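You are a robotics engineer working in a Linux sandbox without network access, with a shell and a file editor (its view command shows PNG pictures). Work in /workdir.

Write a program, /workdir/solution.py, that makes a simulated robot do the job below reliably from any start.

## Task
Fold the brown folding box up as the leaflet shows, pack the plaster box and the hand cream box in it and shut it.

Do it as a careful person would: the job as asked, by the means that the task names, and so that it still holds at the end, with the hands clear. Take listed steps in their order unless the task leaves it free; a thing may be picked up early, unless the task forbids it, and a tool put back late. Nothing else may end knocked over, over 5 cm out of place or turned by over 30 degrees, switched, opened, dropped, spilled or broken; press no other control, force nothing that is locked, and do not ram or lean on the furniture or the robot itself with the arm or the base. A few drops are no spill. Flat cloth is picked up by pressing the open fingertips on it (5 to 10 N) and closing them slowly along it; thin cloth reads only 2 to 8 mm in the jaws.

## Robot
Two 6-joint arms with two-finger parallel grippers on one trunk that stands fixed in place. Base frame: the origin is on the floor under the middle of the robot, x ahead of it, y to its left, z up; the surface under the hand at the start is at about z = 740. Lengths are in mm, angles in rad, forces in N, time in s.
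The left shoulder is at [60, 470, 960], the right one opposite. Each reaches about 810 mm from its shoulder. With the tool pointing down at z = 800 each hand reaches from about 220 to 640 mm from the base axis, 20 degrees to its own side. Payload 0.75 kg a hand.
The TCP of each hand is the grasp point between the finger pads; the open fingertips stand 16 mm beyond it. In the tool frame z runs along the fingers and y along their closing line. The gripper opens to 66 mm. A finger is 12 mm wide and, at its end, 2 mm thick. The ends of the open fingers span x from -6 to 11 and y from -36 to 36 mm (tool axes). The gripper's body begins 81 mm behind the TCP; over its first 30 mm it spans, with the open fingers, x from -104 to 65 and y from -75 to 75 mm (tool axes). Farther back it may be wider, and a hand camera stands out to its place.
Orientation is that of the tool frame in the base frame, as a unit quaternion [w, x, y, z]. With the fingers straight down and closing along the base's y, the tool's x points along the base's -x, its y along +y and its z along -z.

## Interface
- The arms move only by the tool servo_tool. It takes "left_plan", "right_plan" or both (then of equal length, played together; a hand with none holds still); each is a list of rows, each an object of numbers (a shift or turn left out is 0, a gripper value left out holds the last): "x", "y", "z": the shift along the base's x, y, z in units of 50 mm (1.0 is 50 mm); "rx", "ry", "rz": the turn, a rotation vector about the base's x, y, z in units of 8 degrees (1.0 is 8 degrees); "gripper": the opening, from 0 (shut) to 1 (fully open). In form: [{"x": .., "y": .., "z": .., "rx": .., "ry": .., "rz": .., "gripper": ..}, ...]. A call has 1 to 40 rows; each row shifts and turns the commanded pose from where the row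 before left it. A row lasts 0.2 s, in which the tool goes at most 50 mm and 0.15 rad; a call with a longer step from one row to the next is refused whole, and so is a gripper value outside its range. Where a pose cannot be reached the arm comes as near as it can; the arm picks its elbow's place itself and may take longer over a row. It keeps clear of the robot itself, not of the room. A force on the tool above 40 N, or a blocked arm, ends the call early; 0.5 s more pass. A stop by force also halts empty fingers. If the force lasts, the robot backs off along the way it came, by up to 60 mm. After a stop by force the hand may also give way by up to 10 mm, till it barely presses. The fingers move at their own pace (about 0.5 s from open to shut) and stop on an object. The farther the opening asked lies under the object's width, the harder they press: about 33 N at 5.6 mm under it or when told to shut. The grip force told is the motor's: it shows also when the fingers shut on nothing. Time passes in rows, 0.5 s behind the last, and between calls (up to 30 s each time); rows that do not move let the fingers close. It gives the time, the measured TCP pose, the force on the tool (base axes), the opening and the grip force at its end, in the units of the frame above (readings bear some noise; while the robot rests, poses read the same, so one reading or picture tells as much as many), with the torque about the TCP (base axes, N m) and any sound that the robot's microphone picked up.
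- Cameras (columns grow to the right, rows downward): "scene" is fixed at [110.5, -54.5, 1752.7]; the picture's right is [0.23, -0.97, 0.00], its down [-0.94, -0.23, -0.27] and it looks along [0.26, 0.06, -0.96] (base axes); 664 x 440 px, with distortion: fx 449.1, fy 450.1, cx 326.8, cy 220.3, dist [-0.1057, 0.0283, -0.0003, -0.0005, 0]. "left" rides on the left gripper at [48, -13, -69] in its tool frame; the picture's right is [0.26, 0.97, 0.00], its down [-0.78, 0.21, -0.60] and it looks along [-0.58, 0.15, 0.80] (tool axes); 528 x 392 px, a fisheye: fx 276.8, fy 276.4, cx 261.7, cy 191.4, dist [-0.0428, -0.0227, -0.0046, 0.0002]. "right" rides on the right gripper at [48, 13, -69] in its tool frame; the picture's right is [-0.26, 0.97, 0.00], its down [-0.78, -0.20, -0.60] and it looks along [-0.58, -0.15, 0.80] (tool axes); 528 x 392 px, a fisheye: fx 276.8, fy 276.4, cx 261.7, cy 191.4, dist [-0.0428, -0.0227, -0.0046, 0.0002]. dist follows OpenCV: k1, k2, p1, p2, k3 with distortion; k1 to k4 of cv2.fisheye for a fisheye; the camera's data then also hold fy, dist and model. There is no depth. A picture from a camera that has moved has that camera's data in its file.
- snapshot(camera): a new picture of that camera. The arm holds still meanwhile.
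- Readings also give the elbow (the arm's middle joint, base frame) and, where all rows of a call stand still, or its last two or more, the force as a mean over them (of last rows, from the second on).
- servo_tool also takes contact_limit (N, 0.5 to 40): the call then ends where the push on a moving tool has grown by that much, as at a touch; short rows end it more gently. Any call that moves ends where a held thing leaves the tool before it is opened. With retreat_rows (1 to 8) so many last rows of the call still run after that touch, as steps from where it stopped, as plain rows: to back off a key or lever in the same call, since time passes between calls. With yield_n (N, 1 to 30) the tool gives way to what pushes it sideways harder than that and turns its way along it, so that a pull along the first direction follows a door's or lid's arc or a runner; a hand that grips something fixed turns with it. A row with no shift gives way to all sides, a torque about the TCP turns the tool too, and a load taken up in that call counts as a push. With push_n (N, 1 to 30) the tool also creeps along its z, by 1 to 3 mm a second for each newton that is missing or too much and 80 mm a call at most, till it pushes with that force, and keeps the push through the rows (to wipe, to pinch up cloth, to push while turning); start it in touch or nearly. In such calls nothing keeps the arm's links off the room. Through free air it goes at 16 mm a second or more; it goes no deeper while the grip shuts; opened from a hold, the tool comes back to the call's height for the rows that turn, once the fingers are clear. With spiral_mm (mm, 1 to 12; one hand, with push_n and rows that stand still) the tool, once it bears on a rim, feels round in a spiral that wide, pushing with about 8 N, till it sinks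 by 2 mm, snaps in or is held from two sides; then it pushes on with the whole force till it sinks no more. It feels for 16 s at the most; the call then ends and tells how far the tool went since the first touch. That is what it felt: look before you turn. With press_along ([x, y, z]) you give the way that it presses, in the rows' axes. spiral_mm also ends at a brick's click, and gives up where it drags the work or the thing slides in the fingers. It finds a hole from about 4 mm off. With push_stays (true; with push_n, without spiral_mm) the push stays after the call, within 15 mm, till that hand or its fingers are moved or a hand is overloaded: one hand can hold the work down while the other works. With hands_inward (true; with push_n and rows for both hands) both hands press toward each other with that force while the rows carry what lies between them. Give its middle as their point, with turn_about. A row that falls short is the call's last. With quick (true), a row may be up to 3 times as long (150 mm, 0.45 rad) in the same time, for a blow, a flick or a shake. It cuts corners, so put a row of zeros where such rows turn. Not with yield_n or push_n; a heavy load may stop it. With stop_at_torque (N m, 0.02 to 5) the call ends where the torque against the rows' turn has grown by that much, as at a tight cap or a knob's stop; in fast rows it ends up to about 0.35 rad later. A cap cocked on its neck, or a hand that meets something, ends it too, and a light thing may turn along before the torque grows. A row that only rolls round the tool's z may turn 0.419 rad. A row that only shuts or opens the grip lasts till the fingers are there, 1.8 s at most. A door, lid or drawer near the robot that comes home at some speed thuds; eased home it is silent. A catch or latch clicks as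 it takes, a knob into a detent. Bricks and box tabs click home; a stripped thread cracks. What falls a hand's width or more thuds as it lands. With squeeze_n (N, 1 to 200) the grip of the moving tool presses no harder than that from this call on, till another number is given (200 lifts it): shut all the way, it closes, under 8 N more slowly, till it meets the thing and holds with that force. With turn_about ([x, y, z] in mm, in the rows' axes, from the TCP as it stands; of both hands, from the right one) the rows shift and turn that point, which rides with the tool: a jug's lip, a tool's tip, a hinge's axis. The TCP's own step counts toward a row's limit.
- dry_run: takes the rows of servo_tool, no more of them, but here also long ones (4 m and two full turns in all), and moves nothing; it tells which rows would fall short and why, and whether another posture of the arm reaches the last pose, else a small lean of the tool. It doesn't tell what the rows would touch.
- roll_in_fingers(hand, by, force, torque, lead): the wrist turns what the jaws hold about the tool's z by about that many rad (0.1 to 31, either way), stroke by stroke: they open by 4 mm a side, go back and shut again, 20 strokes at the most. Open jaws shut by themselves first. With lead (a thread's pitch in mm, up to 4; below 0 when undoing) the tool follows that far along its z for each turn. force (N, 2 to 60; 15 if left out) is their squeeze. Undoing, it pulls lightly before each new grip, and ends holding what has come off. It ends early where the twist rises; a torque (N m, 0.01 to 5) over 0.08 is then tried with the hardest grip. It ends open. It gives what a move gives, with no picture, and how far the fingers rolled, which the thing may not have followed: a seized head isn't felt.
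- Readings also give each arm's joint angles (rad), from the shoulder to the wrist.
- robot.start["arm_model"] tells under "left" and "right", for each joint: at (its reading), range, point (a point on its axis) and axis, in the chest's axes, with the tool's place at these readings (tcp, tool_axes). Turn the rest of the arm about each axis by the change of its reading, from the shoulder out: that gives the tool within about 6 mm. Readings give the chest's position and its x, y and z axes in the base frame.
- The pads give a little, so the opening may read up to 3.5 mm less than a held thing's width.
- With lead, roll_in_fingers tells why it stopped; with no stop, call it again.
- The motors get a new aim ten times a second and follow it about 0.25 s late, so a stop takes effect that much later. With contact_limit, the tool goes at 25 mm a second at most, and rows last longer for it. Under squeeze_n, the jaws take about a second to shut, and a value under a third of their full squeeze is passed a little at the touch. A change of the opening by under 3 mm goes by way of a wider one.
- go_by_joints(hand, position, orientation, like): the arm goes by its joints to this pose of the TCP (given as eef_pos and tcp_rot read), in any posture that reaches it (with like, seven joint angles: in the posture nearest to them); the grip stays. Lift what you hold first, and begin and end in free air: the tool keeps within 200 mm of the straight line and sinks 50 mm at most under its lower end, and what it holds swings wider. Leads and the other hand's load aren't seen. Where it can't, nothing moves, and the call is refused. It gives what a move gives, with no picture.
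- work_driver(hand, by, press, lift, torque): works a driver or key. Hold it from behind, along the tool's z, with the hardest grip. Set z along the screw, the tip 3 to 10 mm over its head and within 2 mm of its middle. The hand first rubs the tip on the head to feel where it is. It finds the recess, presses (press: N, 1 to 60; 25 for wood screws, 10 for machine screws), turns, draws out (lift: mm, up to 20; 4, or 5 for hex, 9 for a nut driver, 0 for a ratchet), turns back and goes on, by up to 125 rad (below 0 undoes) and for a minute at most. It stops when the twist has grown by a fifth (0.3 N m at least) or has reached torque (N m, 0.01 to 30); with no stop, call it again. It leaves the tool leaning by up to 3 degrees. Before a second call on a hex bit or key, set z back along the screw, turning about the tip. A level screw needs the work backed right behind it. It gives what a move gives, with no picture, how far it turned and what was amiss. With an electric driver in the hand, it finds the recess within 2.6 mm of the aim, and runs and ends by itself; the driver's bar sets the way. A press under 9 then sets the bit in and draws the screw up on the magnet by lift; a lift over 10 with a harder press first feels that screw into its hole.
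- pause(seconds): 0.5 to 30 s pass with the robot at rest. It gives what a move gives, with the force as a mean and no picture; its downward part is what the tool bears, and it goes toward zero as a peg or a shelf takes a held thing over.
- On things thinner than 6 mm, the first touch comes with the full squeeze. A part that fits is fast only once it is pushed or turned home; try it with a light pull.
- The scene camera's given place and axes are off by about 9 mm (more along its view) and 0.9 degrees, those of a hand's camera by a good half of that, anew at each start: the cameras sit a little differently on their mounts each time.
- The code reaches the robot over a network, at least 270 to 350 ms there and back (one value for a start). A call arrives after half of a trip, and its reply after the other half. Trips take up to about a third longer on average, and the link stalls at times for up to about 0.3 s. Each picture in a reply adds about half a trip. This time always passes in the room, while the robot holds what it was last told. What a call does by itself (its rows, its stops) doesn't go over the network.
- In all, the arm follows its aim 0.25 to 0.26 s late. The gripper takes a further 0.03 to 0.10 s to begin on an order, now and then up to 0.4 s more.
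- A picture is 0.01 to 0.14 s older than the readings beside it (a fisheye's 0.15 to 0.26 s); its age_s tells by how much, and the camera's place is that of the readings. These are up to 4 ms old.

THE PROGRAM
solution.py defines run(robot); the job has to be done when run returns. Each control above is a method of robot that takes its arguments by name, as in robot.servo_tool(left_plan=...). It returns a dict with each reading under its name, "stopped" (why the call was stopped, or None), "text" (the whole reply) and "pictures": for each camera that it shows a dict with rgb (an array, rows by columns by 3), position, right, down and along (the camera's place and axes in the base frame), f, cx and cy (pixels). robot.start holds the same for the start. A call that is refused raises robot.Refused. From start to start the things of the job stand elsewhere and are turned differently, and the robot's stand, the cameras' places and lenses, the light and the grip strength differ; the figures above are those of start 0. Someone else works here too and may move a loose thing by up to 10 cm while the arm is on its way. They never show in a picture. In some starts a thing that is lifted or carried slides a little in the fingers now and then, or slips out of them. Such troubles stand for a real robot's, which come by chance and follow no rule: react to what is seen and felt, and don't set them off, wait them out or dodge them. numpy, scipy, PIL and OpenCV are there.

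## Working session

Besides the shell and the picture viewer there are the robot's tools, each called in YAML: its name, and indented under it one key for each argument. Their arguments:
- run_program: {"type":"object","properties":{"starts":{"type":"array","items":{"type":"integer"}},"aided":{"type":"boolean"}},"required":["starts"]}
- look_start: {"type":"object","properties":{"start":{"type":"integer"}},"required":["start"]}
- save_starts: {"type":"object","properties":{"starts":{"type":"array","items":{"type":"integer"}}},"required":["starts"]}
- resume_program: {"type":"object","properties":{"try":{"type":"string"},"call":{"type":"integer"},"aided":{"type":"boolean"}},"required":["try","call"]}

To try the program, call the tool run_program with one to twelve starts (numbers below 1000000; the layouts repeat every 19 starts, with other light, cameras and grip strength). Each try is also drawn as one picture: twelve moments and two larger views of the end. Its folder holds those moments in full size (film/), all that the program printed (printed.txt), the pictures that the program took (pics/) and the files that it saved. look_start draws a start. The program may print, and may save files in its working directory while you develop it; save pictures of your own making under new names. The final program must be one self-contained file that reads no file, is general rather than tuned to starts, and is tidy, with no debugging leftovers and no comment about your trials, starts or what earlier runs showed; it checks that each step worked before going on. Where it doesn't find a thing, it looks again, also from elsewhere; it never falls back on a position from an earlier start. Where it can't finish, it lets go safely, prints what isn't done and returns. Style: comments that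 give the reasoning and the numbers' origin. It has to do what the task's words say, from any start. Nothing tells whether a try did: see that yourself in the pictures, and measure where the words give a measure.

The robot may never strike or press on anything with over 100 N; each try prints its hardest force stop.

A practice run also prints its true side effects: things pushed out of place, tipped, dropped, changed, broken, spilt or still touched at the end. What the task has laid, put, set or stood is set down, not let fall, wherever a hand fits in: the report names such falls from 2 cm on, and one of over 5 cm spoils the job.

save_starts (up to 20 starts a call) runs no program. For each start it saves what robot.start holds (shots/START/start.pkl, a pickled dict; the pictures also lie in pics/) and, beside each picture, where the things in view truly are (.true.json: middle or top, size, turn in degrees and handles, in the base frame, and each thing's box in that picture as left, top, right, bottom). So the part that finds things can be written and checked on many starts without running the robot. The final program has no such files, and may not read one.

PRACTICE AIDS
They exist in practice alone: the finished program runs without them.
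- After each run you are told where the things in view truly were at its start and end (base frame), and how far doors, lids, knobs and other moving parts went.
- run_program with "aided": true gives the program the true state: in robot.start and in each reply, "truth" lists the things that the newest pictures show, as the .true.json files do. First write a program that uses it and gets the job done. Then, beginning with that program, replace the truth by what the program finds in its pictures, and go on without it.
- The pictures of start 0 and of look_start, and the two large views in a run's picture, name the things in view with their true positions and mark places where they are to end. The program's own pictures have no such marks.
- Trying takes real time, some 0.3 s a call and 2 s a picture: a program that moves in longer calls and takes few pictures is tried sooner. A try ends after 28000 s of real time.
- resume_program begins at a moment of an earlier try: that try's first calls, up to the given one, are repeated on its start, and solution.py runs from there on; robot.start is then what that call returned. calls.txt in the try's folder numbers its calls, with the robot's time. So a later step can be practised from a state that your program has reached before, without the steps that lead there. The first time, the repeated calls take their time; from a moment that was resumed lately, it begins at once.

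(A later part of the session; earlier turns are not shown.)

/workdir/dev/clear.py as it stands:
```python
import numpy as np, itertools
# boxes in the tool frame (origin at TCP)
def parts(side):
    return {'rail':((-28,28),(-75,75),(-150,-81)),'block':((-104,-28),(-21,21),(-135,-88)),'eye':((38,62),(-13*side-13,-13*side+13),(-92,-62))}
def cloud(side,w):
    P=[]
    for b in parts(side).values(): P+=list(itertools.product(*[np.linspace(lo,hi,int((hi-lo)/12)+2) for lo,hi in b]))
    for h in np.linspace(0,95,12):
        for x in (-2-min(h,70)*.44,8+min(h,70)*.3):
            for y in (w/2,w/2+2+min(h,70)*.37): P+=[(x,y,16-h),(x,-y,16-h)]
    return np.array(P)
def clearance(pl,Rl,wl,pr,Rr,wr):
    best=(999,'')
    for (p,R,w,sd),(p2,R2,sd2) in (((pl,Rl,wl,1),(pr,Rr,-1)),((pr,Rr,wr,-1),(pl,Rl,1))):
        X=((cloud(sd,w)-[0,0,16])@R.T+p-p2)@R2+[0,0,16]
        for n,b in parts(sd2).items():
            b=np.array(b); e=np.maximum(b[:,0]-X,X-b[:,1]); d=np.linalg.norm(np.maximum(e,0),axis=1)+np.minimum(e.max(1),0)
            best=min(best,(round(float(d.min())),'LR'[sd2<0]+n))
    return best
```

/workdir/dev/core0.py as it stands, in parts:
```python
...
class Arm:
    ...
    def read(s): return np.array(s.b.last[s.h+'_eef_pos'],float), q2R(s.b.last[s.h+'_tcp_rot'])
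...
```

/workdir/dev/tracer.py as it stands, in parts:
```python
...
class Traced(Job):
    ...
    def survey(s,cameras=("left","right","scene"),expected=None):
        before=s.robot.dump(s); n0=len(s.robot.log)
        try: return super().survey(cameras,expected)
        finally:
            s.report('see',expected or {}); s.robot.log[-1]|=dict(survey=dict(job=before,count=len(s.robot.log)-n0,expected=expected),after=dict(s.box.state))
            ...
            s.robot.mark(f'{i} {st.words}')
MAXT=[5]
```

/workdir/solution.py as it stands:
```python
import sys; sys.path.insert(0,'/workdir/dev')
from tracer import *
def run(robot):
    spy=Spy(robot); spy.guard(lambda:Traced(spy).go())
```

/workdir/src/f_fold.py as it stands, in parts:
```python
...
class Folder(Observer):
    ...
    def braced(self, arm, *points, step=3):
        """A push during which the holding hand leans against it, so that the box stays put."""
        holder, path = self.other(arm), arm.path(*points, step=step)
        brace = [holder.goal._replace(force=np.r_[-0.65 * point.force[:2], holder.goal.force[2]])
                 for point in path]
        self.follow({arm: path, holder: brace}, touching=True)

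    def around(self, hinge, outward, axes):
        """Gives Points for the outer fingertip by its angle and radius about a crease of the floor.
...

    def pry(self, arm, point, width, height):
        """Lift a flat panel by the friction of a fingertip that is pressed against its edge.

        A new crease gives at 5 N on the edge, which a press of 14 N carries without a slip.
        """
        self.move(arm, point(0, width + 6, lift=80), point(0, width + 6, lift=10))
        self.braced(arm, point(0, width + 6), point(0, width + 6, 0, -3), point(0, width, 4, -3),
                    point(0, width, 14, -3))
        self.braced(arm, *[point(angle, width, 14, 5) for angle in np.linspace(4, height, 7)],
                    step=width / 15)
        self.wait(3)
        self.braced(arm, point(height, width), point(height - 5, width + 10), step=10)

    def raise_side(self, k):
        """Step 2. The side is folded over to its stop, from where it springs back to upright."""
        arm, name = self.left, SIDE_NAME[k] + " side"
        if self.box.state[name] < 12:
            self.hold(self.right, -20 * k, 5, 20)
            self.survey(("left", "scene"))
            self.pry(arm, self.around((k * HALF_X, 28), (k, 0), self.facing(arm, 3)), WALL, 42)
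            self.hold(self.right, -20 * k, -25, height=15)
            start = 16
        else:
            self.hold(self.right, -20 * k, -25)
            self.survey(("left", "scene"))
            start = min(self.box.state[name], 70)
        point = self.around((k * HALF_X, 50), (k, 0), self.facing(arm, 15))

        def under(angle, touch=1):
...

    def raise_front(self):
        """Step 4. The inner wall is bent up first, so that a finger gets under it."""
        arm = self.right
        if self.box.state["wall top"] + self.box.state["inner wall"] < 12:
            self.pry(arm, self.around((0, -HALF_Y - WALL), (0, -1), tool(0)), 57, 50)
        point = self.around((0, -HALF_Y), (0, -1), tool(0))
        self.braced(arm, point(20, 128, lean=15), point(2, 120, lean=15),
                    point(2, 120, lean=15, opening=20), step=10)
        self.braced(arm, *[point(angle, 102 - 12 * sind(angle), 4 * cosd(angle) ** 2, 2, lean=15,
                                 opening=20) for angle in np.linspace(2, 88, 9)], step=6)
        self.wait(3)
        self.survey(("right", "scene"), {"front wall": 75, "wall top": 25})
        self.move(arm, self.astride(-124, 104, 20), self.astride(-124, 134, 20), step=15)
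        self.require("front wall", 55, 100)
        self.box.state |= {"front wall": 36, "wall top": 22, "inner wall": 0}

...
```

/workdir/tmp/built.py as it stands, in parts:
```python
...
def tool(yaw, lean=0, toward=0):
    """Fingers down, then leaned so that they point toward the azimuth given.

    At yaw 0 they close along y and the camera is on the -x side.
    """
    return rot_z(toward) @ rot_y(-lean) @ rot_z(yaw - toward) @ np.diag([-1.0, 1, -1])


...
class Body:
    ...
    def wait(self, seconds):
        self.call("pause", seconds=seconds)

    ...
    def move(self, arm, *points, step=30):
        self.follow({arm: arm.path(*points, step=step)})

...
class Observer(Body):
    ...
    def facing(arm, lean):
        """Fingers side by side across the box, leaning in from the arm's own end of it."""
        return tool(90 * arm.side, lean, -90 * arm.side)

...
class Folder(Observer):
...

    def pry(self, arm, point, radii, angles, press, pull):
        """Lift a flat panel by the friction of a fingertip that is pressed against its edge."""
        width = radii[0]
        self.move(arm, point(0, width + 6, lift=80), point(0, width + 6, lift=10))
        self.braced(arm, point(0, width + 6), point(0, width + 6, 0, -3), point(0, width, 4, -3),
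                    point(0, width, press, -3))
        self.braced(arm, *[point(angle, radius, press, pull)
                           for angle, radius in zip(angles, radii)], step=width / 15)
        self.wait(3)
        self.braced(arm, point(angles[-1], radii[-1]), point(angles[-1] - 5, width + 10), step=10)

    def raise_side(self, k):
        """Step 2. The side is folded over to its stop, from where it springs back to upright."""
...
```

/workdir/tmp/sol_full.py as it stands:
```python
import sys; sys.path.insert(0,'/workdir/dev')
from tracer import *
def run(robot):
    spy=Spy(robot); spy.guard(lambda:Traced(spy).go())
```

run_program:
  starts: [22,23,24,27,34,36]
  aided: true

```text
start 22: the program ran to its end; ended at 945 s after 370 calls; force stops 0; side effects: none; picture: runs/079_start22/film.png
truly, at the start (base frame, mm): brown folding box middle [420.0, 142.0, 741.0], turned -2.0 degrees; plaster box middle [514.0, -264.0, 751.0], turned -161.0 degrees; brown folding box inside top [420.0, 143.0, 743.0], turned -2.0 degrees; hand cream box middle [370.0, -257.0, 753.0], turned 52.0 degrees; brown folding box left front ear middle [304.0, 42.0, 741.0], turned to -0.0 degrees (shut 90.0, open 0.0); brown folding box left side middle [307.0, 145.0, 741.0], turned to -0.0 degrees (shut 90.0, open 0.0); brown folding box front wall middle [417.0, 38.0, 741.0], turned to -0.0 degrees (shut 90.0, open 0.0); yellow-taped parcel middle [338.0, -385.0, 761.0], turned -93.0 degrees; brown folding box wall top middle [416.0, 9.0, 741.0], turned to -0.0 degrees (shut 90.0, open 0.0); brown folding box inner wall middle [416.0, -21.0, 741.0], turned to -0.0 degrees (shut 90.0, open 0.0); brown folding box left back ear middle [310.0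, 247.0, 741.0], turned to 0.0 degrees (shut 90.0, open 0.0); brown folding box back wall middle [423.0, 245.0, 741.0], turned to -0.0 degrees (shut 90.0, open 0.0); orange-taped parcel middle [338.0, -478.0, 766.0], turned -87.0 degrees; brown folding box right front ear middle [530.0, 36.0, 741.0], turned to -0.0 degrees (shut 90.0, open 0.0); brown folding box right side middle [533.0, 138.0, 741.0], turned to -0.0 degrees (shut 90.0, open 0.0); brown folding box right back ear middle [536.0, 241.0, 741.0], turned to 0.0 degrees (shut 90.0, open 0.0)
truly, at the end (base frame, mm): brown folding box wall top middle [390.0, 5.0, 795.0], turned to 81.9 degrees (shut 90.0, open 0.0); brown folding box back wall middle [385.0, 156.0, 768.0], turned to 87.7 degrees (shut 90.0, open 0.0); brown folding box front wall middle [390.0, 2.0, 768.0], turned to 89.5 degrees (shut 90.0, open 0.0); brown folding box inner wall middle [390.0, 9.0, 769.0], turned to 97.2 degrees (shut 90.0, open 0.0); brown folding box lid flap middle [390.0, 14.0, 768.0], turned to 85.8 degrees (shut 90.0, open 0.0); brown folding box lid middle [388.0, 86.0, 792.0], turned to 94.0 degrees (shut 90.0, open 0.0); brown folding box right lid wing middle [469.0, 86.0, 772.0], turned to 92.3 degrees (shut 90.0, open 0.0); brown folding box left side middle [301.0, 76.0, 768.0], turned to 89.9 degrees (shut 90.0, open 0.0); brown folding box right side middle [474.0, 82.0, 768.0], turned to 89.9 degrees (shut 90.0, open 0.0); yellow-taped parcel middle [338.0, -385.0, 761.0], turned -93.0 degrees; leaflet middle [764.0, 83.0, 873.0], turned -104.0 degrees; green face cloth middle [458.0, 583.0, 758.0], its own corners [[379.0, 585.0, 745.0], [461.0, 515.0, 743.0], [606.0, 630.0, 743.0], [356.0, 632.0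, 743.0]], 39% lying open; orange-taped parcel middle [338.0, -478.0, 766.0], turned -87.0 degrees
truly, parts that move: brown folding box left front ear turns from 90 (shut) to 0 (open) degrees: -0 at the start, -76.4 to 150.7 on the way, 89.6 at the end; brown folding box left side turns from 90 (shut) to 0 (open) degrees: -0 at the start, -0 to 160.3 on the way, 89.9 at the end; brown folding box front wall turns from 90 (shut) to 0 (open) degrees: -0 at the start, -0 to 90.6 on the way, 89.5 at the end; brown folding box wall top turns from 90 (shut) to 0 (open) degrees: -0 at the start, -1.5 to 97 on the way, 81.9 at the end; brown folding box inner wall turns from 90 (shut) to 0 (open) degrees: -0 at the start, -0 to 108.5 on the way, 97.2 at the end; brown folding box left back ear turns from 90 (shut) to 0 (open) degrees: 0 at the start, -70.1 to 150.5 on the way, 89.5 at the end; brown folding box back wall turns from 90 (shut) to 0 (open) degrees: -0 at the start, -1.7 to 90.5 on the way, 87.7 at the end; brown folding box right front ear turns from 90 (shut) to 0 (open) degrees: -0 at the start, -75.8 to 149.9 on the way, 89.6 at the end

start 23: the program ran to its end; ended at 957 s after 384 calls; force stops 0; side effects: none; picture: runs/079_start23/film.png
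truly, at the start (base frame, mm): brown folding box middle [434.0, 161.0, 741.0], turned 12.0 degrees; plaster box middle [495.0, -186.0, 751.0], turned 42.0 degrees; brown folding box inside top [434.0, 163.0, 743.0], turned 12.0 degrees; hand cream box middle [325.0, -140.0, 753.0], turned -122.0 degrees; brown folding box left side middle [323.0, 137.0, 741.0], turned to -0.0 degrees (shut 90.0, open 0.0); brown folding box left back ear middle [302.0, 237.0, 741.0], turned to 0.0 degrees (shut 90.0, open 0.0); brown folding box back wall middle [412.0, 262.0, 741.0], turned to -0.0 degrees (shut 90.0, open 0.0); brown folding box left front ear middle [345.0, 37.0, 741.0], turned to -0.0 degrees (shut 90.0, open 0.0); yellow-taped parcel middle [338.0, -335.0, 761.0], turned -93.0 degrees; brown folding box front wall middle [456.0, 60.0, 741.0], turned to -0.0 degrees (shut 90.0, open 0.0); brown folding box left lid wing middle [291.0, 339.0, 741.0], turned to 0.0 degrees (shut 90.0, open 0.0); brown folding box inner wall middle [469.0, 2.0, 741.0], turned to -0.0 degrees (shut 90.0, open 0.0); brown folding box lid middle [391.0, 358.0, 741.0], turned to 0.0 degrees (shut 90.0, open 0.0); brown folding box right side middle [545.0, 185.0, 741.0], turned to -0.0 degrees (shut 90.0, open 0.0); brown folding box wall top middle [462.0, 31.0, 741.0], turned to -0.0 degrees (shut 90.0, open 0.0); brown folding box right back ear middle [523.0, 285.0, 741.0], turned to 0.0 degrees (shut 90.0, open 0.0)
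truly, at the end (base frame, mm): brown folding box wall top middle [384.0, 13.0, 795.0], turned to 88.4 degrees (shut 90.0, open 0.0); brown folding box front wall middle [385.0, 10.0, 768.0], turned to 89.5 degrees (shut 90.0, open 0.0); brown folding box back wall middle [378.0, 164.0, 768.0], turned to 87.7 degrees (shut 90.0, open 0.0); brown folding box inner wall middle [384.0, 17.0, 769.0], turned to 90.8 degrees (shut 90.0, open 0.0); brown folding box lid flap middle [384.0, 21.0, 768.0], turned to 85.8 degrees (shut 90.0, open 0.0); brown folding box lid middle [381.0, 94.0, 792.0], turned to 94.0 degrees (shut 90.0, open 0.0); brown folding box right lid wing middle [462.0, 95.0, 772.0], turned to 93.0 degrees (shut 90.0, open 0.0); brown folding box left lid wing middle [300.0, 87.0, 772.0], turned to 92.7 degrees (shut 90.0, open 0.0); brown folding box left side middle [295.0, 83.0, 768.0], turned to 90.2 degrees (shut 90.0, open 0.0); brown folding box right side middle [467.0, 90.0, 768.0], turned to 90.2 degrees (shut 90.0, open 0.0); yellow-taped parcel middle [338.0, -335.0, 761.0], turned -93.0 degrees; leaflet middle [763.0, 166.0, 873.0], turned -80.0 degrees; orange-taped parcel middle [338.0, -428.0, 766.0], turned -87.0 degrees; green face cloth middle [458.0, 633.0, 758.0], its own corners [[379.0, 635.0, 745.0], [461.0, 565.0, 743.0], [606.0, 680.0, 743.0], [356.0, 682.0, 743.0]], 39% lying open
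truly, parts that move: brown folding box left side turns from 90 (shut) to 0 (open) degrees: -0 at the start, -0 to 160.4 on the way, 90.2 at the end; brown folding box left back ear turns from 90 (shut) to 0 (open) degrees: 0 at the start, -69.8 to 149.4 on the way, 89.5 at the end; brown folding box back wall turns from 90 (shut) to 0 (open) degrees: -0 at the start, -1.8 to 90.5 on the way, 87.7 at the end; brown folding box left front ear turns from 90 (shut) to 0 (open) degrees: -0 at the start, -76.6 to 149.6 on the way, 89.6 at the end; brown folding box front wall turns from 90 (shut) to 0 (open) degrees: -0 at the start, -0 to 90.6 on the way, 89.5 at the end; brown folding box left lid wing turns from 90 (shut) to 0 (open) degrees: 0 at the start, -0.3 to 156.7 on the way, 92.7 at the end; brown folding box inner wall turns from 90 (shut) to 0 (open) degrees: -0 at the start, -0.6 to 107.7 on the way, 90.8 at the end; brown folding box lid turns from 90 (shut) to 0 (open) degrees: 0 at the start, -0.6 to 94 on the way, 94 at the end

start 24: the program ran to its end; ended at 971 s after 388 calls; force stops 0; side effects: none; picture: runs/079_start24/film.png
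truly, at the start (base frame, mm): brown folding box middle [391.0, 131.0, 741.0], turned 18.0 degrees; plaster box middle [535.0, -159.0, 751.0], turned 93.0 degrees; brown folding box inside top [390.0, 133.0, 743.0], turned 18.0 degrees; hand cream box middle [371.0, -178.0, 753.0], turned 66.0 degrees; brown folding box inner wall middle [440.0, -23.0, 741.0], turned to -0.0 degrees (shut 90.0, open 0.0); brown folding box wall top middle [431.0, 5.0, 741.0], turned to -0.0 degrees (shut 90.0, open 0.0); brown folding box left front ear middle [314.0, -1.0, 741.0], turned to -0.0 degrees (shut 90.0, open 0.0); brown folding box front wall middle [422.0, 33.0, 741.0], turned to -0.0 degrees (shut 90.0, open 0.0); brown folding box left side middle [283.0, 97.0, 741.0], turned to -0.0 degrees (shut 90.0, open 0.0); yellow-taped parcel middle [338.0, -335.0, 761.0], turned -93.0 degrees; brown folding box left back ear middle [252.0, 195.0, 741.0], turned to 0.0 degrees (shut 90.0, open 0.0); brown folding box back wall middle [359.0, 230.0, 741.0], turned to -0.0 degrees (shut 90.0, open 0.0); brown folding box right side middle [499.0, 166.0, 741.0], turned to -0.0 degrees (shut 90.0, open 0.0); brown folding box right front ear middle [530.0, 68.0, 741.0], turned to -0.0 degrees (shut 90.0, open 0.0); brown folding box left lid wing middle [231.0, 295.0, 741.0], turned to 0.0 degrees (shut 90.0, open 0.0); brown folding box lid middle [330.0, 323.0, 741.0], turned to 0.0 degrees (shut 90.0, open 0.0)
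truly, at the end (base frame, mm): brown folding box wall top middle [385.0, -4.0, 795.0], turned to 88.3 degrees (shut 90.0, open 0.0); brown folding box back wall middle [382.0, 147.0, 768.0], turned to 87.8 degrees (shut 90.0, open 0.0); brown folding box front wall middle [385.0, -7.0, 768.0], turned to 89.5 degrees (shut 90.0, open 0.0); brown folding box inner wall middle [385.0, 0.0, 769.0], turned to 90.9 degrees (shut 90.0, open 0.0); brown folding box lid flap middle [385.0, 5.0, 767.0], turned to 85.5 degrees (shut 90.0, open 0.0); brown folding box lid middle [384.0, 77.0, 792.0], turned to 94.3 degrees (shut 90.0, open 0.0); brown folding box right lid wing middle [465.0, 76.0, 772.0], turned to 92.7 degrees (shut 90.0, open 0.0); brown folding box left lid wing middle [303.0, 73.0, 772.0], turned to 93.7 degrees (shut 90.0, open 0.0); brown folding box right side middle [470.0, 71.0, 768.0], turned to 90.0 degrees (shut 90.0, open 0.0); brown folding box left side middle [297.0, 68.0, 768.0], turned to 90.0 degrees (shut 90.0, open 0.0); yellow-taped parcel middle [338.0, -335.0, 761.0], turned -93.0 degrees; leaflet middle [713.0, 250.0, 873.0], turned -86.0 degrees; orange-taped parcel middle [338.0, -428.0, 766.0], turned -87.0 degrees
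truly, parts that move: brown folding box inner wall turns from 90 (shut) to 0 (open) degrees: -0 at the start, -0 to 107.7 on the way, 90.9 at the end; brown folding box wall top turns from 90 (shut) to 0 (open) degrees: -0 at the start, -1.7 to 97 on the way, 88.3 at the end; brown folding box left front ear turns from 90 (shut) to 0 (open) degrees: -0 at the start, -77.3 to 149 on the way, 89.6 at the end; brown folding box front wall turns from 90 (shut) to 0 (open) degrees: -0 at the start, -0 to 90.6 on the way, 89.5 at the end; brown folding box left side turns from 90 (shut) to 0 (open) degrees: -0 at the start, -0 to 160.6 on the way, 90 at the end; brown folding box left back ear turns from 90 (shut) to 0 (open) degrees: 0 at the start, -70.6 to 152 on the way, 89.5 at the end; brown folding box back wall turns from 90 (shut) to 0 (open) degrees: -0 at the start, -2.3 to 90.5 on the way, 87.8 at the end; brown folding box right side turns from 90 (shut) to 0 (open) degrees: -0 at the start, -0 to 160.1 on the way, 90 at the end

start 27: the program ran to its end; ended at 1579 s after 652 calls; force stops 0; side effects: none; picture: runs/079_start27/film.png
truly, at the start (base frame, mm): brown folding box middle [420.0, 134.0, 741.0], turned -33.0 degrees; plaster box middle [509.0, -188.0, 751.0], turned -29.0 degrees; brown folding box inside top [421.0, 135.0, 743.0], turned -33.0 degrees; hand cream box middle [346.0, -104.0, 753.0], turned 2.0 degrees; brown folding box inner wall middle [332.0, -3.0, 741.0], turned to -0.0 degrees (shut 90.0, open 0.0); brown folding box wall top middle [348.0, 22.0, 741.0], turned to -0.0 degrees (shut 90.0, open 0.0); brown folding box right front ear middle [460.0, -13.0, 741.0], turned to -0.0 degrees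 (shut 90.0, open 0.0); yellow-taped parcel middle [338.0, -335.0, 761.0], turned -93.0 degrees; brown folding box front wall middle [364.0, 47.0, 741.0], turned to -0.0 degrees (shut 90.0, open 0.0); brown folding box left front ear middle [270.0, 108.0, 741.0], turned to -0.0 degrees (shut 90.0, open 0.0); brown folding box left side middle [325.0, 195.0, 741.0], turned to -0.0 degrees (shut 90.0, open 0.0); brown folding box left back ear middle [380.0, 281.0, 741.0], turned to 0.0 degrees (shut 90.0, open 0.0); brown folding box back wall middle [476.0, 221.0, 741.0], turned to -0.0 degrees (shut 90.0, open 0.0); brown folding box right side middle [515.0, 73.0, 741.0], turned to -0.0 degrees (shut 90.0, open 0.0); orange-taped parcel middle [338.0, -428.0, 766.0], turned -87.0 degrees; brown folding box right back ear middle [570.0, 160.0, 741.0], turned to 0.0 degrees (shut 90.0, open 0.0)
truly, at the end (base frame, mm): brown folding box middle [397.0, 53.0, 741.0], turned 1.0 degrees; plaster box middle [509.0, -188.0, 751.0], turned -29.0 degrees; brown folding box inside top [397.0, 55.0, 743.0], turned 1.0 degrees; hand cream box middle [346.0, -204.0, 753.0], turned -1.0 degrees; brown folding box inner wall middle [398.0, -31.0, 798.0], turned to 70.7 degrees (shut 90.0, open 0.0); brown folding box wall top middle [398.0, -56.0, 787.0], turned to 40.4 degrees (shut 90.0, open 0.0); brown folding box front wall middle [398.0, -40.0, 763.0], turned to 52.2 degrees (shut 90.0, open 0.0); brown folding box left front ear middle [341.0, -22.0, 767.0], turned to 88.5 degrees (shut 90.0, open 0.0); brown folding box right front ear middle [454.0, -20.0, 767.0], turned to 88.7 degrees (shut 90.0, open 0.0); brown folding box lid middle [394.0, 254.0, 741.0], turned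 to -0.0 degrees (shut 90.0, open 0.0); brown folding box left side middle [311.0, 52.0, 768.0], turned to 91.6 degrees (shut 90.0, open 0.0); brown folding box right side middle [483.0, 54.0, 768.0], turned to 91.6 degrees (shut 90.0, open 0.0); brown folding box right back ear middle [452.0, 129.0, 767.0], turned to 86.3 degrees (shut 90.0, open 0.0); brown folding box left back ear middle [339.0, 127.0, 767.0], turned to 86.4 degrees (shut 90.0, open 0.0); brown folding box back wall middle [395.0, 156.0, 741.0], turned to -0.0 degrees (shut 90.0, open 0.0); brown folding box lid flap middle [393.0, 348.0, 742.0], turned to 0.9 degrees (shut 90.0, open 0.0)
truly, parts that move: brown folding box inner wall turns from 90 (shut) to 0 (open) degrees: -0 at the start, -0 to 126 on the way, 70.7 at the end; brown folding box wall top turns from 90 (shut) to 0 (open) degrees: -0 at the start, -1.9 to 71.1 on the way, 40.4 at the end; brown folding box right front ear turns from 90 (shut) to 0 (open) degrees: -0 at the start, -75.4 to 152.7 on the way, 88.7 at the end; brown folding box front wall turns from 90 (shut) to 0 (open) degrees: -0 at the start, -0 to 90.5 on the way, 52.2 at the end; brown folding box left front ear turns from 90 (shut) to 0 (open) degrees: -0 at the start, -77.7 to 149.3 on the way, 88.5 at the end; brown folding box left side turns from 90 (shut) to 0 (open) degrees: -0 at the start, -0 to 160.7 on the way, 91.6 at the end; brown folding box left back ear turns from 90 (shut) to 0 (open) degrees: 0 at the start, -70.8 to 150.5 on the way, 86.4 at the end; brown folding box back wall turns from 90 (shut) to 0 (open) degrees: -0 at the start, -2.7 to 1 on the way, -0 at the end
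Trying to fold and lock the front wall: the tabs have not clicked.
Trying to fold and lock the front wall: the tabs have not clicked.
Trying to fold and lock the front wall: the tabs have not clicked.
Trying to fold and lock the front wall: the tabs have not clicked.

start 34: the program ran to its end; ended at 1539 s after 655 calls; force stops 0; side effects: none; picture: runs/079_start34/film.png
truly, at the start (base frame, mm): brown folding box middle [434.0, 47.0, 741.0], turned -10.0 degrees; plaster box middle [287.0, -292.0, 751.0], turned 76.0 degrees; brown folding box inside top [434.0, 49.0, 743.0], turned -10.0 degrees; hand cream box middle [613.0, -180.0, 753.0], turned 54.0 degrees; brown folding box inner wall middle [406.0, -113.0, 741.0], turned to -0.0 degrees (shut 90.0, open 0.0); brown folding box wall top middle [411.0, -84.0, 741.0], turned to -0.0 degrees (shut 90.0, open 0.0); brown folding box front wall middle [416.0, -54.0, 741.0], turned to -0.0 degrees (shut 90.0, open 0.0); brown folding box right front ear middle [528.0, -73.0, 741.0], turned to -0.0 degrees (shut 90.0, open 0.0); brown folding box left side middle [323.0, 67.0, 741.0], turned to -0.0 degrees (shut 90.0, open 0.0); yellow-taped parcel middle [338.0, -435.0, 761.0], turned -93.0 degrees; brown folding box left front ear middle [305.0, -34.0, 741.0], turned to -0.0 degrees (shut 90.0, open 0.0); brown folding box left back ear middle [340.0, 168.0, 741.0], turned to 0.0 degrees (shut 90.0, open 0.0); brown folding box back wall middle [452.0, 149.0, 741.0], turned to -0.0 degrees (shut 90.0, open 0.0); brown folding box right side middle [545.0, 28.0, 741.0], turned to -0.0 degrees (shut 90.0, open 0.0); brown folding box left lid wing middle [368.0, 266.0, 741.0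], turned to 0.0 degrees (shut 90.0, open 0.0); orange-taped parcel middle [338.0, -528.0, 766.0], turned -87.0 degrees
truly, at the end (base frame, mm): brown folding box middle [382.0, 71.0, 741.0], turned 1.0 degrees; plaster box middle [287.0, -292.0, 751.0], turned 76.0 degrees; brown folding box inside top [382.0, 73.0, 743.0], turned 1.0 degrees; hand cream box middle [613.0, -180.0, 753.0], turned 54.0 degrees; brown folding box inner wall middle [383.0, -13.0, 796.0], turned to 79.7 degrees (shut 90.0, open 0.0); brown folding box wall top middle [383.0, -38.0, 787.0], turned to 34.7 degrees (shut 90.0, open 0.0); brown folding box front wall middle [383.0, -22.0, 763.0], turned to 52.2 degrees (shut 90.0, open 0.0); brown folding box right front ear middle [439.0, -2.0, 767.0], turned to 89.3 degrees (shut 90.0, open 0.0); brown folding box left front ear middle [326.0, -3.0, 767.0], turned to 88.5 degrees (shut 90.0, open 0.0); brown folding box lid middle [380.0, 273.0, 741.0], turned to 0.0 degrees (shut 90.0, open 0.0); brown folding box left back ear middle [325.0, 146.0, 767.0], turned to 85.7 degrees (shut 90.0, open 0.0); brown folding box right side middle [468.0, 72.0, 768.0], turned to 91.7 degrees (shut 90.0, open 0.0); brown folding box right back ear middle [438.0, 147.0, 767.0], turned to 86.8 degrees (shut 90.0, open 0.0); brown folding box back wall middle [381.0, 175.0, 741.0], turned to -0.0 degrees (shut 90.0, open 0.0); brown folding box left side middle [296.0, 70.0, 768.0], turned to 91.2 degrees (shut 90.0, open 0.0); brown folding box left lid wing middle [278.0, 275.0, 742.0], turned to 0.3 degrees (shut 90.0, open 0.0)
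truly, parts that move: brown folding box inner wall turns from 90 (shut) to 0 (open) degrees: -0 at the start, -0 to 138.4 on the way, 79.7 at the end; brown folding box wall top turns from 90 (shut) to 0 (open) degrees: -0 at the start, -2.6 to 64 on the way, 34.7 at the end; brown folding box front wall turns from 90 (shut) to 0 (open) degrees: -0 at the start, -0.1 to 90.6 on the way, 52.2 at the end; brown folding box right front ear turns from 90 (shut) to 0 (open) degrees: -0 at the start, -76 to 150.5 on the way, 89.3 at the end; brown folding box left side turns from 90 (shut) to 0 (open) degrees: -0 at the start, -0 to 160.3 on the way, 91.2 at the end; brown folding box left front ear turns from 90 (shut) to 0 (open) degrees: -0 at the start, -76.2 to 149.5 on the way, 88.5 at the end; brown folding box left back ear turns from 90 (shut) to 0 (open) degrees: 0 at the start, -70.2 to 149.5 on the way, 85.7 at the end; brown folding box back wall turns from 90 (shut) to 0 (open) degrees: -0 at the start, -3 to 0.9 on the way, -0 at the end
Trying to fold and lock the front wall: the tabs have not clicked.
Trying to fold and lock the front wall: the tabs have not clicked.
Trying to fold and lock the front wall: the tabs have not clicked.
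Trying to fold and lock the front wall: the tabs have not clicked.

start 36: the program ran to its end; ended at 932 s after 367 calls; force stops 0; side effects: none; picture: runs/079_start36/film.png
truly, at the start (base frame, mm): brown folding box middle [354.0, 75.0, 741.0], turned -8.0 degrees; plaster box middle [633.0, -130.0, 751.0], turned 8.0 degrees; brown folding box inside top [354.0, 77.0, 743.0], turned -8.0 degrees; hand cream box middle [405.0, -208.0, 753.0], turned 169.0 degrees; red-taped parcel middle [338.0, -714.0, 765.0], turned -88.0 degrees; green-taped parcel middle [338.0, -807.0, 768.0], turned -89.0 degrees; brown folding box back wall middle [368.0, 178.0, 741.0], turned to -0.0 degrees (shut 90.0, open 0.0); brown folding box left back ear middle [256.0, 192.0, 741.0], turned to 0.0 degrees (shut 90.0, open 0.0); purple-taped parcel middle [338.0, -621.0, 763.0], turned -91.0 degrees; brown folding box left side middle [242.0, 91.0, 741.0], turned to -0.0 degrees (shut 90.0, open 0.0); brown folding box lid middle [382.0, 275.0, 741.0], turned to 0.0 degrees (shut 90.0, open 0.0); brown folding box left lid wing middle [281.0, 292.0, 741.0], turned to 0.0 degrees (shut 90.0, open 0.0); brown folding box right back ear middle [480.0, 162.0, 741.0], turned to 0.0 degrees (shut 90.0, open 0.0); brown folding box right side middle [466.0, 60.0, 741.0], turned to -0.0 degrees (shut 90.0, open 0.0); brown folding box front wall middle [340.0, -27.0, 741.0], turned to -0.0 degrees (shut 90.0, open 0.0); orange-taped parcel middle [338.0, -528.0, 766.0], turned -87.0 degrees
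truly, at the end (base frame, mm): brown folding box wall top middle [386.0, 2.0, 795.0], turned to 88.1 degrees (shut 90.0, open 0.0); brown folding box back wall middle [379.0, 153.0, 768.0], turned to 87.7 degrees (shut 90.0, open 0.0); brown folding box front wall middle [387.0, -1.0, 768.0], turned to 89.5 degrees (shut 90.0, open 0.0); brown folding box inner wall middle [386.0, 6.0, 769.0], turned to 91.2 degrees (shut 90.0, open 0.0); brown folding box lid flap middle [386.0, 11.0, 768.0], turned to 85.8 degrees (shut 90.0, open 0.0); brown folding box lid middle [383.0, 83.0, 792.0], turned to 94.0 degrees (shut 90.0, open 0.0); brown folding box right lid wing middle [464.0, 84.0, 772.0], turned to 92.9 degrees (shut 90.0, open 0.0); brown folding box left lid wing middle [302.0, 77.0, 772.0], turned to 93.2 degrees (shut 90.0, open 0.0); brown folding box left side middle [297.0, 72.0, 768.0], turned to 89.9 degrees (shut 90.0, open 0.0); brown folding box right side middle [469.0, 80.0, 768.0], turned to 90.0 degrees (shut 90.0, open 0.0); leaflet middle [728.0, 159.0, 873.0], turned -101.0 degrees; green face cloth middle [458.0, 533.0, 758.0], its own corners [[379.0, 536.0, 745.0], [461.0, 465.0, 743.0], [606.0, 580.0, 743.0], [356.0, 582.0, 743.0]], 39% lying open; yellow-taped parcel middle [338.0, -435.0, 761.0], turned -93.0 degrees
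truly, parts that move: brown folding box back wall turns from 90 (shut) to 0 (open) degrees: -0 at the start, -1.6 to 90.5 on the way, 87.7 at the end; brown folding box left back ear turns from 90 (shut) to 0 (open) degrees: 0 at the start, -70.8 to 150.1 on the way, 89.5 at the end; brown folding box left side turns from 90 (shut) to 0 (open) degrees: -0 at the start, -0 to 160.6 on the way, 89.9 at the end; brown folding box lid turns from 90 (shut) to 0 (open) degrees: 0 at the start, -0.5 to 94 on the way, 94 at the end; brown folding box left lid wing turns from 90 (shut) to 0 (open) degrees: 0 at the start, 0 to 157.2 on the way, 93.2 at the end; brown folding box right back ear turns from 90 (shut) to 0 (open) degrees: 0 at the start, -70.4 to 150.1 on the way, 89.5 at the end; brown folding box right side turns from 90 (shut) to 0 (open) degrees: -0 at the start, -0 to 160.1 on the way, 90 at the end; brown folding box front wall turns from 90 (shut) to 0 (open) degrees: -0 at the start, -0 to 90.6 on the way, 89.5 at the end
```

```bash
cd /workdir; E=1 dev/sm 079
```

```text
## 079_start22 370  14 shut the lid t=652
370 END {front 90 top 82 inner 97 back 88 lid 94 flap 86 NS 90 NFE 90 NBE 90 NW 91 FS 90 FFE 90 FBE 90 FW 92 x 388 y 80 yaw 2}
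## 079_start23 384  14 shut the lid t=659
384 END {front 90 top 88 inner 91 back 88 lid 94 flap 86 NS 90 NFE 90 NBE 90 NW 93 FS 90 FFE 90 FBE 90 FW 93 x 381 y 88 yaw 3}
## 079_start24 388  14 shut the lid t=643
388 END {front 90 top 88 inner 91 back 88 lid 94 flap 86 NS 90 NFE 90 NBE 90 NW 94 FS 90 FFE 90 FBE 90 FW 93 x 384 y 71 yaw 1}
## 079_start27 205  6 fold the far front ear in t=337
320 Trouble('the tabs have not clicked') ['fold_front:283', 'lock_front:266']
430 Trouble('the tabs have not clicked') ['fold_front:283', 'lock_front:266']
539 Trouble('the tabs have not clicked') ['fold_front:283', 'lock_front:266']
648 Trouble('the tabs have not clicked') ['fold_front:283', 'lock_front:266']
652 GAVE UP fold and lock the front wall
652 END {front 52 top 40 inner 71 back 0 lid 0 flap 1 NS 92 NFE 88 NBE 86 NW 0 FS 92 FFE 89 FBE 86 FW 0 x 397 y 54 yaw 1}
## 079_start34 197  6 fold the far front ear in t=339
314 Trouble('the tabs have not clicked') ['fold_front:283', 'lock_front:266']
423 Trouble('the tabs have not clicked') ['fold_front:283', 'lock_front:266']
532 Trouble('the tabs have not clicked') ['fold_front:283', 'lock_front:266']
651 Trouble('the tabs have not clicked') ['fold_front:283', 'lock_front:266']
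655 GAVE UP fold and lock the front wall
655 END {front 52 top 35 inner 80 back 0 lid 0 flap 1 NS 91 NFE 88 NBE 86 NW 0 FS 92 FFE 89 FBE 87 FW 0 x 382 y 73 yaw 1}
## 079_start36 367  14 shut the lid t=638
367 END {front 90 top 88 inner 91 back 88 lid 94 flap 86 NS 90 NFE 90 NBE 90 NW 93 FS 90 FFE 90 FBE 90 FW 93 x 383 y 77 yaw 3}
```

```bash
cd /workdir; for s in 22 23 24 36 27 34; do d=runs/079_start$s; a=$(grep "MARK 6" $d/log.txt | cut -d' ' -f1); echo "## $s: " $(awk -v a=$a '$1>a+4 && $1<a+32' $d/log.txt | grep -v " see " | sed -E 's/^[0-9]+ ([a-z]+)[a-z_]*:([0-9]+)/\2/' | awk '{o="";for(i=2;i<=NF;i++) if($i~/^(front|top|inner)=/) o=o" "substr($i,1,1) substr($i,index($i,"=")+1); if(o!="") printf "[%s%s]",$1,o}'); done; A=210 B=224 dev/lf 079_start34 | head -14
```

```text
## 22:  [106 i15][198 f66 t11 i40][200 f70 t9 i36][202 f37 t1 i20][215 f81 t5 i26][221 f90 t14 i37][221 t22 i43][221 t38][221 t49][222 t65][230 t68][62 f89 t70][237 f90 t80][237 f88 t88 i48][237 t96 i54][237 i62][237 t87 i77][237 t76 i94][237 f90 t71 i104]
## 23:  [106 t11][198 f65 t34 i11][200 f69 t30 i9][202 f36 t17 i3][215 f81 t23 i5][221 f91 t38 i10][221 t52 i12][221 t68][221 t78][222 f88 t94][230 t96][237 i23][237 i37][237 i41][237 i57][237 t94 i66][237 t76 i93][237 t72 i102]
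## 24:  [106 i17][196 t-2 i12][198 f73 t9 i33][200 f75 i31][202 f40 t1 i19][215 f84 t4 i24][221 f90 t14 i38][221 t30 i42][221 t38][221 t51][222 f85 t69 i45][230 t73][237 f90 t81][237 f88 t96][237 i61][237 t88 i76][237 t75 i95][237 t72 i108]
## 36:  [106 i15][198 f68 t11 i37][200 f71 i34][202 f38 t1 i19][215 f81 t5 i24][221 f91 t14 i35][221 t26 i40][221 t41][221 t56 i38][222 f86 t75 i40][230 t78][237 f90 t89 i37][237 f88 t97 i43][237 i62][237 t88 i75][237 t76 i94][237 t70 i108]
## 27:  [106 i20][196 t-2 i13][198 f71 t8 i37][202 f38 t1 i22][215 f81 t4 i28][221 f90 t11 i37][221 t19 i48][221 t29 i53][221 t39][222 f89 t42 i69][230 i72][237 f90 i82][237 f86 i100][237 f89 t40 i116][237 f90 i126][237 t43][237 t57 i122][242 t59 i120]
## 34:  [106 t10 i52][108 t9 i55][109 t-0 i28][196 t-3 i16][198 f65 t9 i49][202 f35 t1 i28][215 f80 t4 i37][221 f90 t9 i46][221 t15 i60][221 i71][221 i83][222 f88 i103][230 i107][62 t13][237 f86 i119][237 f88 t10 i131][237 f90 t12 i137][237 t14][237 t28 i133][237 t40 i129]
211    see err [ 1.8 -8.1 -1.1] front 65/66~1 top 55/9~2 47/47 130/133
212 raise_front:202 R(5,-133,133) e(2,0,1) F(0,0,-2) w20 front=35 top=1 inner=28
213 roll_front:214 R(2,-186,44) e(-1,-1,0) F(1,0,2) w10.3 
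214 roll_front:215 R(5,-86,73) e(2,-1,0) F(-4,-5,2) w9.9 front=80 top=4 inner=37
215 roll_front:221 R(2,-68,71) e(-1,5,0) F(-2,-6,3) w16 front=90 top=9 inner=46
216 roll_front:221 R(2,-65,64) e(-1,4,-2) F(-6,-7,5) w29 top=15 inner=60
217 roll_front:221 R(3,-63,59) e(0,2,1) F(-5,-7,5) w42 inner=71 NFE=90
218 roll_front:221 R(5,-60,51) e(2,3,4) F(-4,-5,4) w52 inner=83
219 roll_front:222 R(6,-62,39) e(3,2,4) F(2,2,5) w49 front=88 inner=103
220 roll_front:230 L(1,70,82) e(1,2,-2) F(3,-1,-1) inner=107
221 stand_by:62 L(0,118,127) e(0,1,-1) F(3,-1,-2) top=13
222 roll_front:237 R(4,-60,31) e(1,2,3) F(-3,-5,3) w40 front=86 inner=119
223 roll_front:237 R(3,-61,22) e(0,3,2) F(-4,-6,2) w36 front=88 top=10 inner=131 box(388,80,3,0)
224 roll_front:237 R(4,-62,18) e(1,3,7) F(-2,-2,1) w30 front=90 top=12 inner=137 ! stop
```

```bash
cd /workdir; python3 - <<'EOF'
p='src/f_fold.py'; t=open(p).read()
a=t.index('    def pry('); b=t.index('    def raise_side(')
t=t[:a]+'''    def pry(self, arm, point, radii, angles, press, pull):
        """Lift a flat panel by the friction of a fingertip that is pressed against its edge."""
        width = radii[0]
        self.move(arm, point(0, width + 6, lift=80), point(0, width + 6, lift=10))
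        self.braced(arm, point(0, width + 6), point(0, width + 6, 0, -3), point(0, width, 4, -3),
                    point(0, width, press, -3))
        self.braced(arm, *[point(angle, radius, press, pull)
                           for angle, radius in zip(angles, radii)], step=width / 15)
        self.wait(3)
        self.braced(arm, point(angles[-1], radii[-1]), point(angles[-1] - 5, width + 10), step=10)

'''+t[b:]
t=t.replace('''self.facing(arm, 3)), WALL, 42)''','''self.facing(arm, 3)),
                     [WALL] * 7, np.linspace(4, 42, 7), 14, 5)''')
a=t.index('    def raise_front('); b=t.index('        self.braced(arm, *[point(angle, 102')
t=t[:a]+'''    def raise_front(self):
        """Step 4. The inner wall is bent up first, so that a finger gets under it."""
        arm = self.right
        point = self.around((0, -HALF_Y), (0, -1), tool(0))
        angles = np.linspace(4, 46, 8)
        for _ in range(3):
            # The panels buckle as they rise, so their edge comes nearer. Under a harder press the
            # crease behind the wall's top would give before the one in front of it, and then
            # the tabs would end above the floor.
            self.pry(arm, point, 110 - angles ** 2 / 200, angles, 9, 3)
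            self.survey(("right", "scene"), {"wall top": 10})
            if self.box.state["wall top"] > 12:
                break
        self.braced(arm, point(2, 120, lean=15), point(2, 120, lean=15, opening=20), step=10)
'''+t[b:]
open(p,'w').write(t)
EOF
dev/res 079_start34 197 7 14 2
```

```text
(no output)
```

resume_program:
  try: "079_start34"
  call: 197
  aided: true

```text
start 34: the program ran to its end; ended at 939 s after 182 calls; force stops 0; side effects: none; picture: runs/080_start34/film.png
truly, at the start (base frame, mm): brown folding box middle [434.0, 47.0, 741.0], turned -10.0 degrees; plaster box middle [287.0, -292.0, 751.0], turned 76.0 degrees; brown folding box inside top [434.0, 49.0, 743.0], turned -10.0 degrees; hand cream box middle [613.0, -180.0, 753.0], turned 54.0 degrees; brown folding box inner wall middle [406.0, -113.0, 741.0], turned to -0.0 degrees (shut 90.0, open 0.0); brown folding box wall top middle [411.0, -84.0, 741.0], turned to -0.0 degrees (shut 90.0, open 0.0); brown folding box front wall middle [416.0, -54.0, 741.0], turned to -0.0 degrees (shut 90.0, open 0.0); brown folding box right front ear middle [528.0, -73.0, 741.0], turned to -0.0 degrees (shut 90.0, open 0.0); brown folding box left side middle [323.0, 67.0, 741.0], turned to -0.0 degrees (shut 90.0, open 0.0); yellow-taped parcel middle [338.0, -435.0, 761.0], turned -93.0 degrees; brown folding box left front ear middle [305.0, -34.0, 741.0], turned to -0.0 degrees (shut 90.0, open 0.0); brown folding box left back ear middle [340.0, 168.0, 741.0], turned to 0.0 degrees (shut 90.0, open 0.0); brown folding box back wall middle [452.0, 149.0, 741.0], turned to -0.0 degrees (shut 90.0, open 0.0); brown folding box right side middle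 [545.0, 28.0, 741.0], turned to -0.0 degrees (shut 90.0, open 0.0); brown folding box left lid wing middle [368.0, 266.0, 741.0], turned to 0.0 degrees (shut 90.0, open 0.0); orange-taped parcel middle [338.0, -528.0, 766.0], turned -87.0 degrees
truly, at the end (base frame, mm): brown folding box wall top middle [391.0, 2.0, 794.0], turned to 94.8 degrees (shut 90.0, open 0.0); brown folding box front wall middle [391.0, -1.0, 768.0], turned to 89.5 degrees (shut 90.0, open 0.0); brown folding box back wall middle [390.0, 153.0, 768.0], turned to 87.8 degrees (shut 90.0, open 0.0); brown folding box inner wall middle [391.0, 6.0, 768.0], turned to 84.4 degrees (shut 90.0, open 0.0); brown folding box lid flap middle [391.0, 11.0, 766.0], turned to 85.0 degrees (shut 90.0, open 0.0); brown folding box lid middle [390.0, 83.0, 791.0], turned to 94.7 degrees (shut 90.0, open 0.0); brown folding box left lid wing middle [309.0, 80.0, 771.0], turned to 93.5 degrees (shut 90.0, open 0.0); brown folding box right lid wing middle [471.0, 81.0, 771.0], turned to 93.2 degrees (shut 90.0, open 0.0); brown folding box right side middle [476.0, 76.0, 768.0], turned to 90.8 degrees (shut 90.0, open 0.0); brown folding box left side middle [304.0, 75.0, 768.0], turned to 90.2 degrees (shut 90.0, open 0.0); leaflet middle [712.0, 157.0, 873.0], turned -94.0 degrees; green face cloth middle [458.0, 533.0, 758.0], its own corners [[379.0, 535.0, 745.0], [461.0, 465.0, 743.0], [606.0, 580.0, 743.0], [356.0, 582.0, 743.0]], 39% lying open; yellow-taped parcel middle [338.0, -435.0, 761.0], turned -93.0 degrees
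truly, parts that move: brown folding box inner wall turns from 90 (shut) to 0 (open) degrees: -0 at the start, -2.6 to 111.9 on the way, 84.4 at the end; brown folding box wall top turns from 90 (shut) to 0 (open) degrees: -0 at the start, -0.7 to 97.8 on the way, 94.8 at the end; brown folding box front wall turns from 90 (shut) to 0 (open) degrees: -0 at the start, -0.1 to 90.5 on the way, 89.5 at the end; brown folding box right front ear turns from 90 (shut) to 0 (open) degrees: -0 at the start, -76 to 150.5 on the way, 89.6 at the end; brown folding box left side turns from 90 (shut) to 0 (open) degrees: -0 at the start, -0 to 160.3 on the way, 90.2 at the end; brown folding box left front ear turns from 90 (shut) to 0 (open) degrees: -0 at the start, -76.2 to 149.5 on the way, 89.6 at the end; brown folding box left back ear turns from 90 (shut) to 0 (open) degrees: 0 at the start, -70.2 to 149.5 on the way, 89.5 at the end; brown folding box back wall turns from 90 (shut) to 0 (open) degrees: -0 at the start, -1.7 to 90.5 on the way, 87.8 at the end
```

```bash
cd /workdir; cat > dev/fr <<'EOF'
#!/bin/bash
for d in /workdir/runs/$1*; do echo "## $(basename $d): " $(sed -n '/MARK 6/,/MARK 7/p;' <(grep -q "MARK 6" $d/log.txt || echo MARK 6; cat $d/log.txt) | head -${N:-45} | sed -E 's/^[0-9]+ +see.* top ([-0-9]*)\/.*/see top=\1/; s/^[0-9]+ ([a-z]+)[a-z_]*:([0-9]+)/\2/' | awk '{o="";for(i=2;i<=NF;i++) if($i~/^(front|top|inner)=/) o=o" "substr($i,1,1) substr($i,index($i,"=")+1); if(o!="") printf "[%s%s]",$1,o}'); done
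EOF
chmod +x dev/fr; dev/fr 080; E=1 dev/sm 080; grep -E "see err|cal err|off" runs/079_start34/log.txt | head -12 | cut -c1-200
```

```text
## 080_start34:  [see t2][104 f17 t48 i14][106 t50][107 f3 t24 i-0][see t28][202 f-0 t15 i-3][203 f64 t46 i8][see t51][207 f34 t26 i1][220 f76 t36 i4][226 f90 t42][226 t53 i9][226 t66][226 t80][227 f88 t96][235 i11][62 t98][242 i22][242 i37][242 i62][242 t88 i76][242 f89 t71 i104][242 i109][268 t68 i112][251 t70 i110][252 t76 i105][251 t77 i103][252 t80 i100]
## 080_start34 379  14 shut the lid t=409
379 END {front 90 top 95 inner 84 back 88 lid 95 flap 85 NS 90 NFE 90 NBE 90 NW 94 FS 91 FFE 90 FBE 90 FW 93 x 390 y 77 yaw 0}
22    cal err [  5.4 -10.6  -1. ] 230/230 173/173 152/153 106/106 113/113 184/184 191/191 140/141 127/128
22    off [ 1.7  0.2 -0.6 -2.6 -2.4 -2.3] [-1.7  0.4 -0.5  0.2  3.6 -1.1]
29    see err [  6.  -10.8  -0.8] 174/174
35    see err [  6.2 -10.4  -1. ] 107/108 104/106 192/192
41    see err [ 6.4 -9.9 -0.9] 113/115 106/107 193/194
47    see err [  6.9 -10.1  -1. ] 101/104 107/109 193/196
84    cal err [ 2.2 -7.1 -1.2] 231/233 156/156 142/142 107/109 107/107 129/130 132/134 89/92 78/79 149/149 184/185 138/139 117/118 135/137 82/84 72/74 60/62
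84    off [ 1.9  0.6 -0.6 -2.7 -2.3 -2.1] [-1.3  0.1 -0.2  0.4  3.6 -0.5]
89    see err [ 2.  -7.  -1.3] 98/99 149/152
106    see err [ 1.6 -7.4 -1.3] NS 95/95~0 NFE -43/-43~1 NBE -39/-39~1 121/121 128/128 207/216
110    see err [ 1.6 -7.  -1.4] 79/79 176/183
129    see err [ 1.8 -7.6 -1.2] FS 96/95~0 FFE -44/-43~2 FBE -39/-41~3 111/111 125/127 215/244
```

```bash
cd /workdir; cp tmp/sol_full.py solution.py; sed -i 's/^MAXT=\[5\]/MAXT=[3]/' dev/tracer.py
```

```text
(no output)
```

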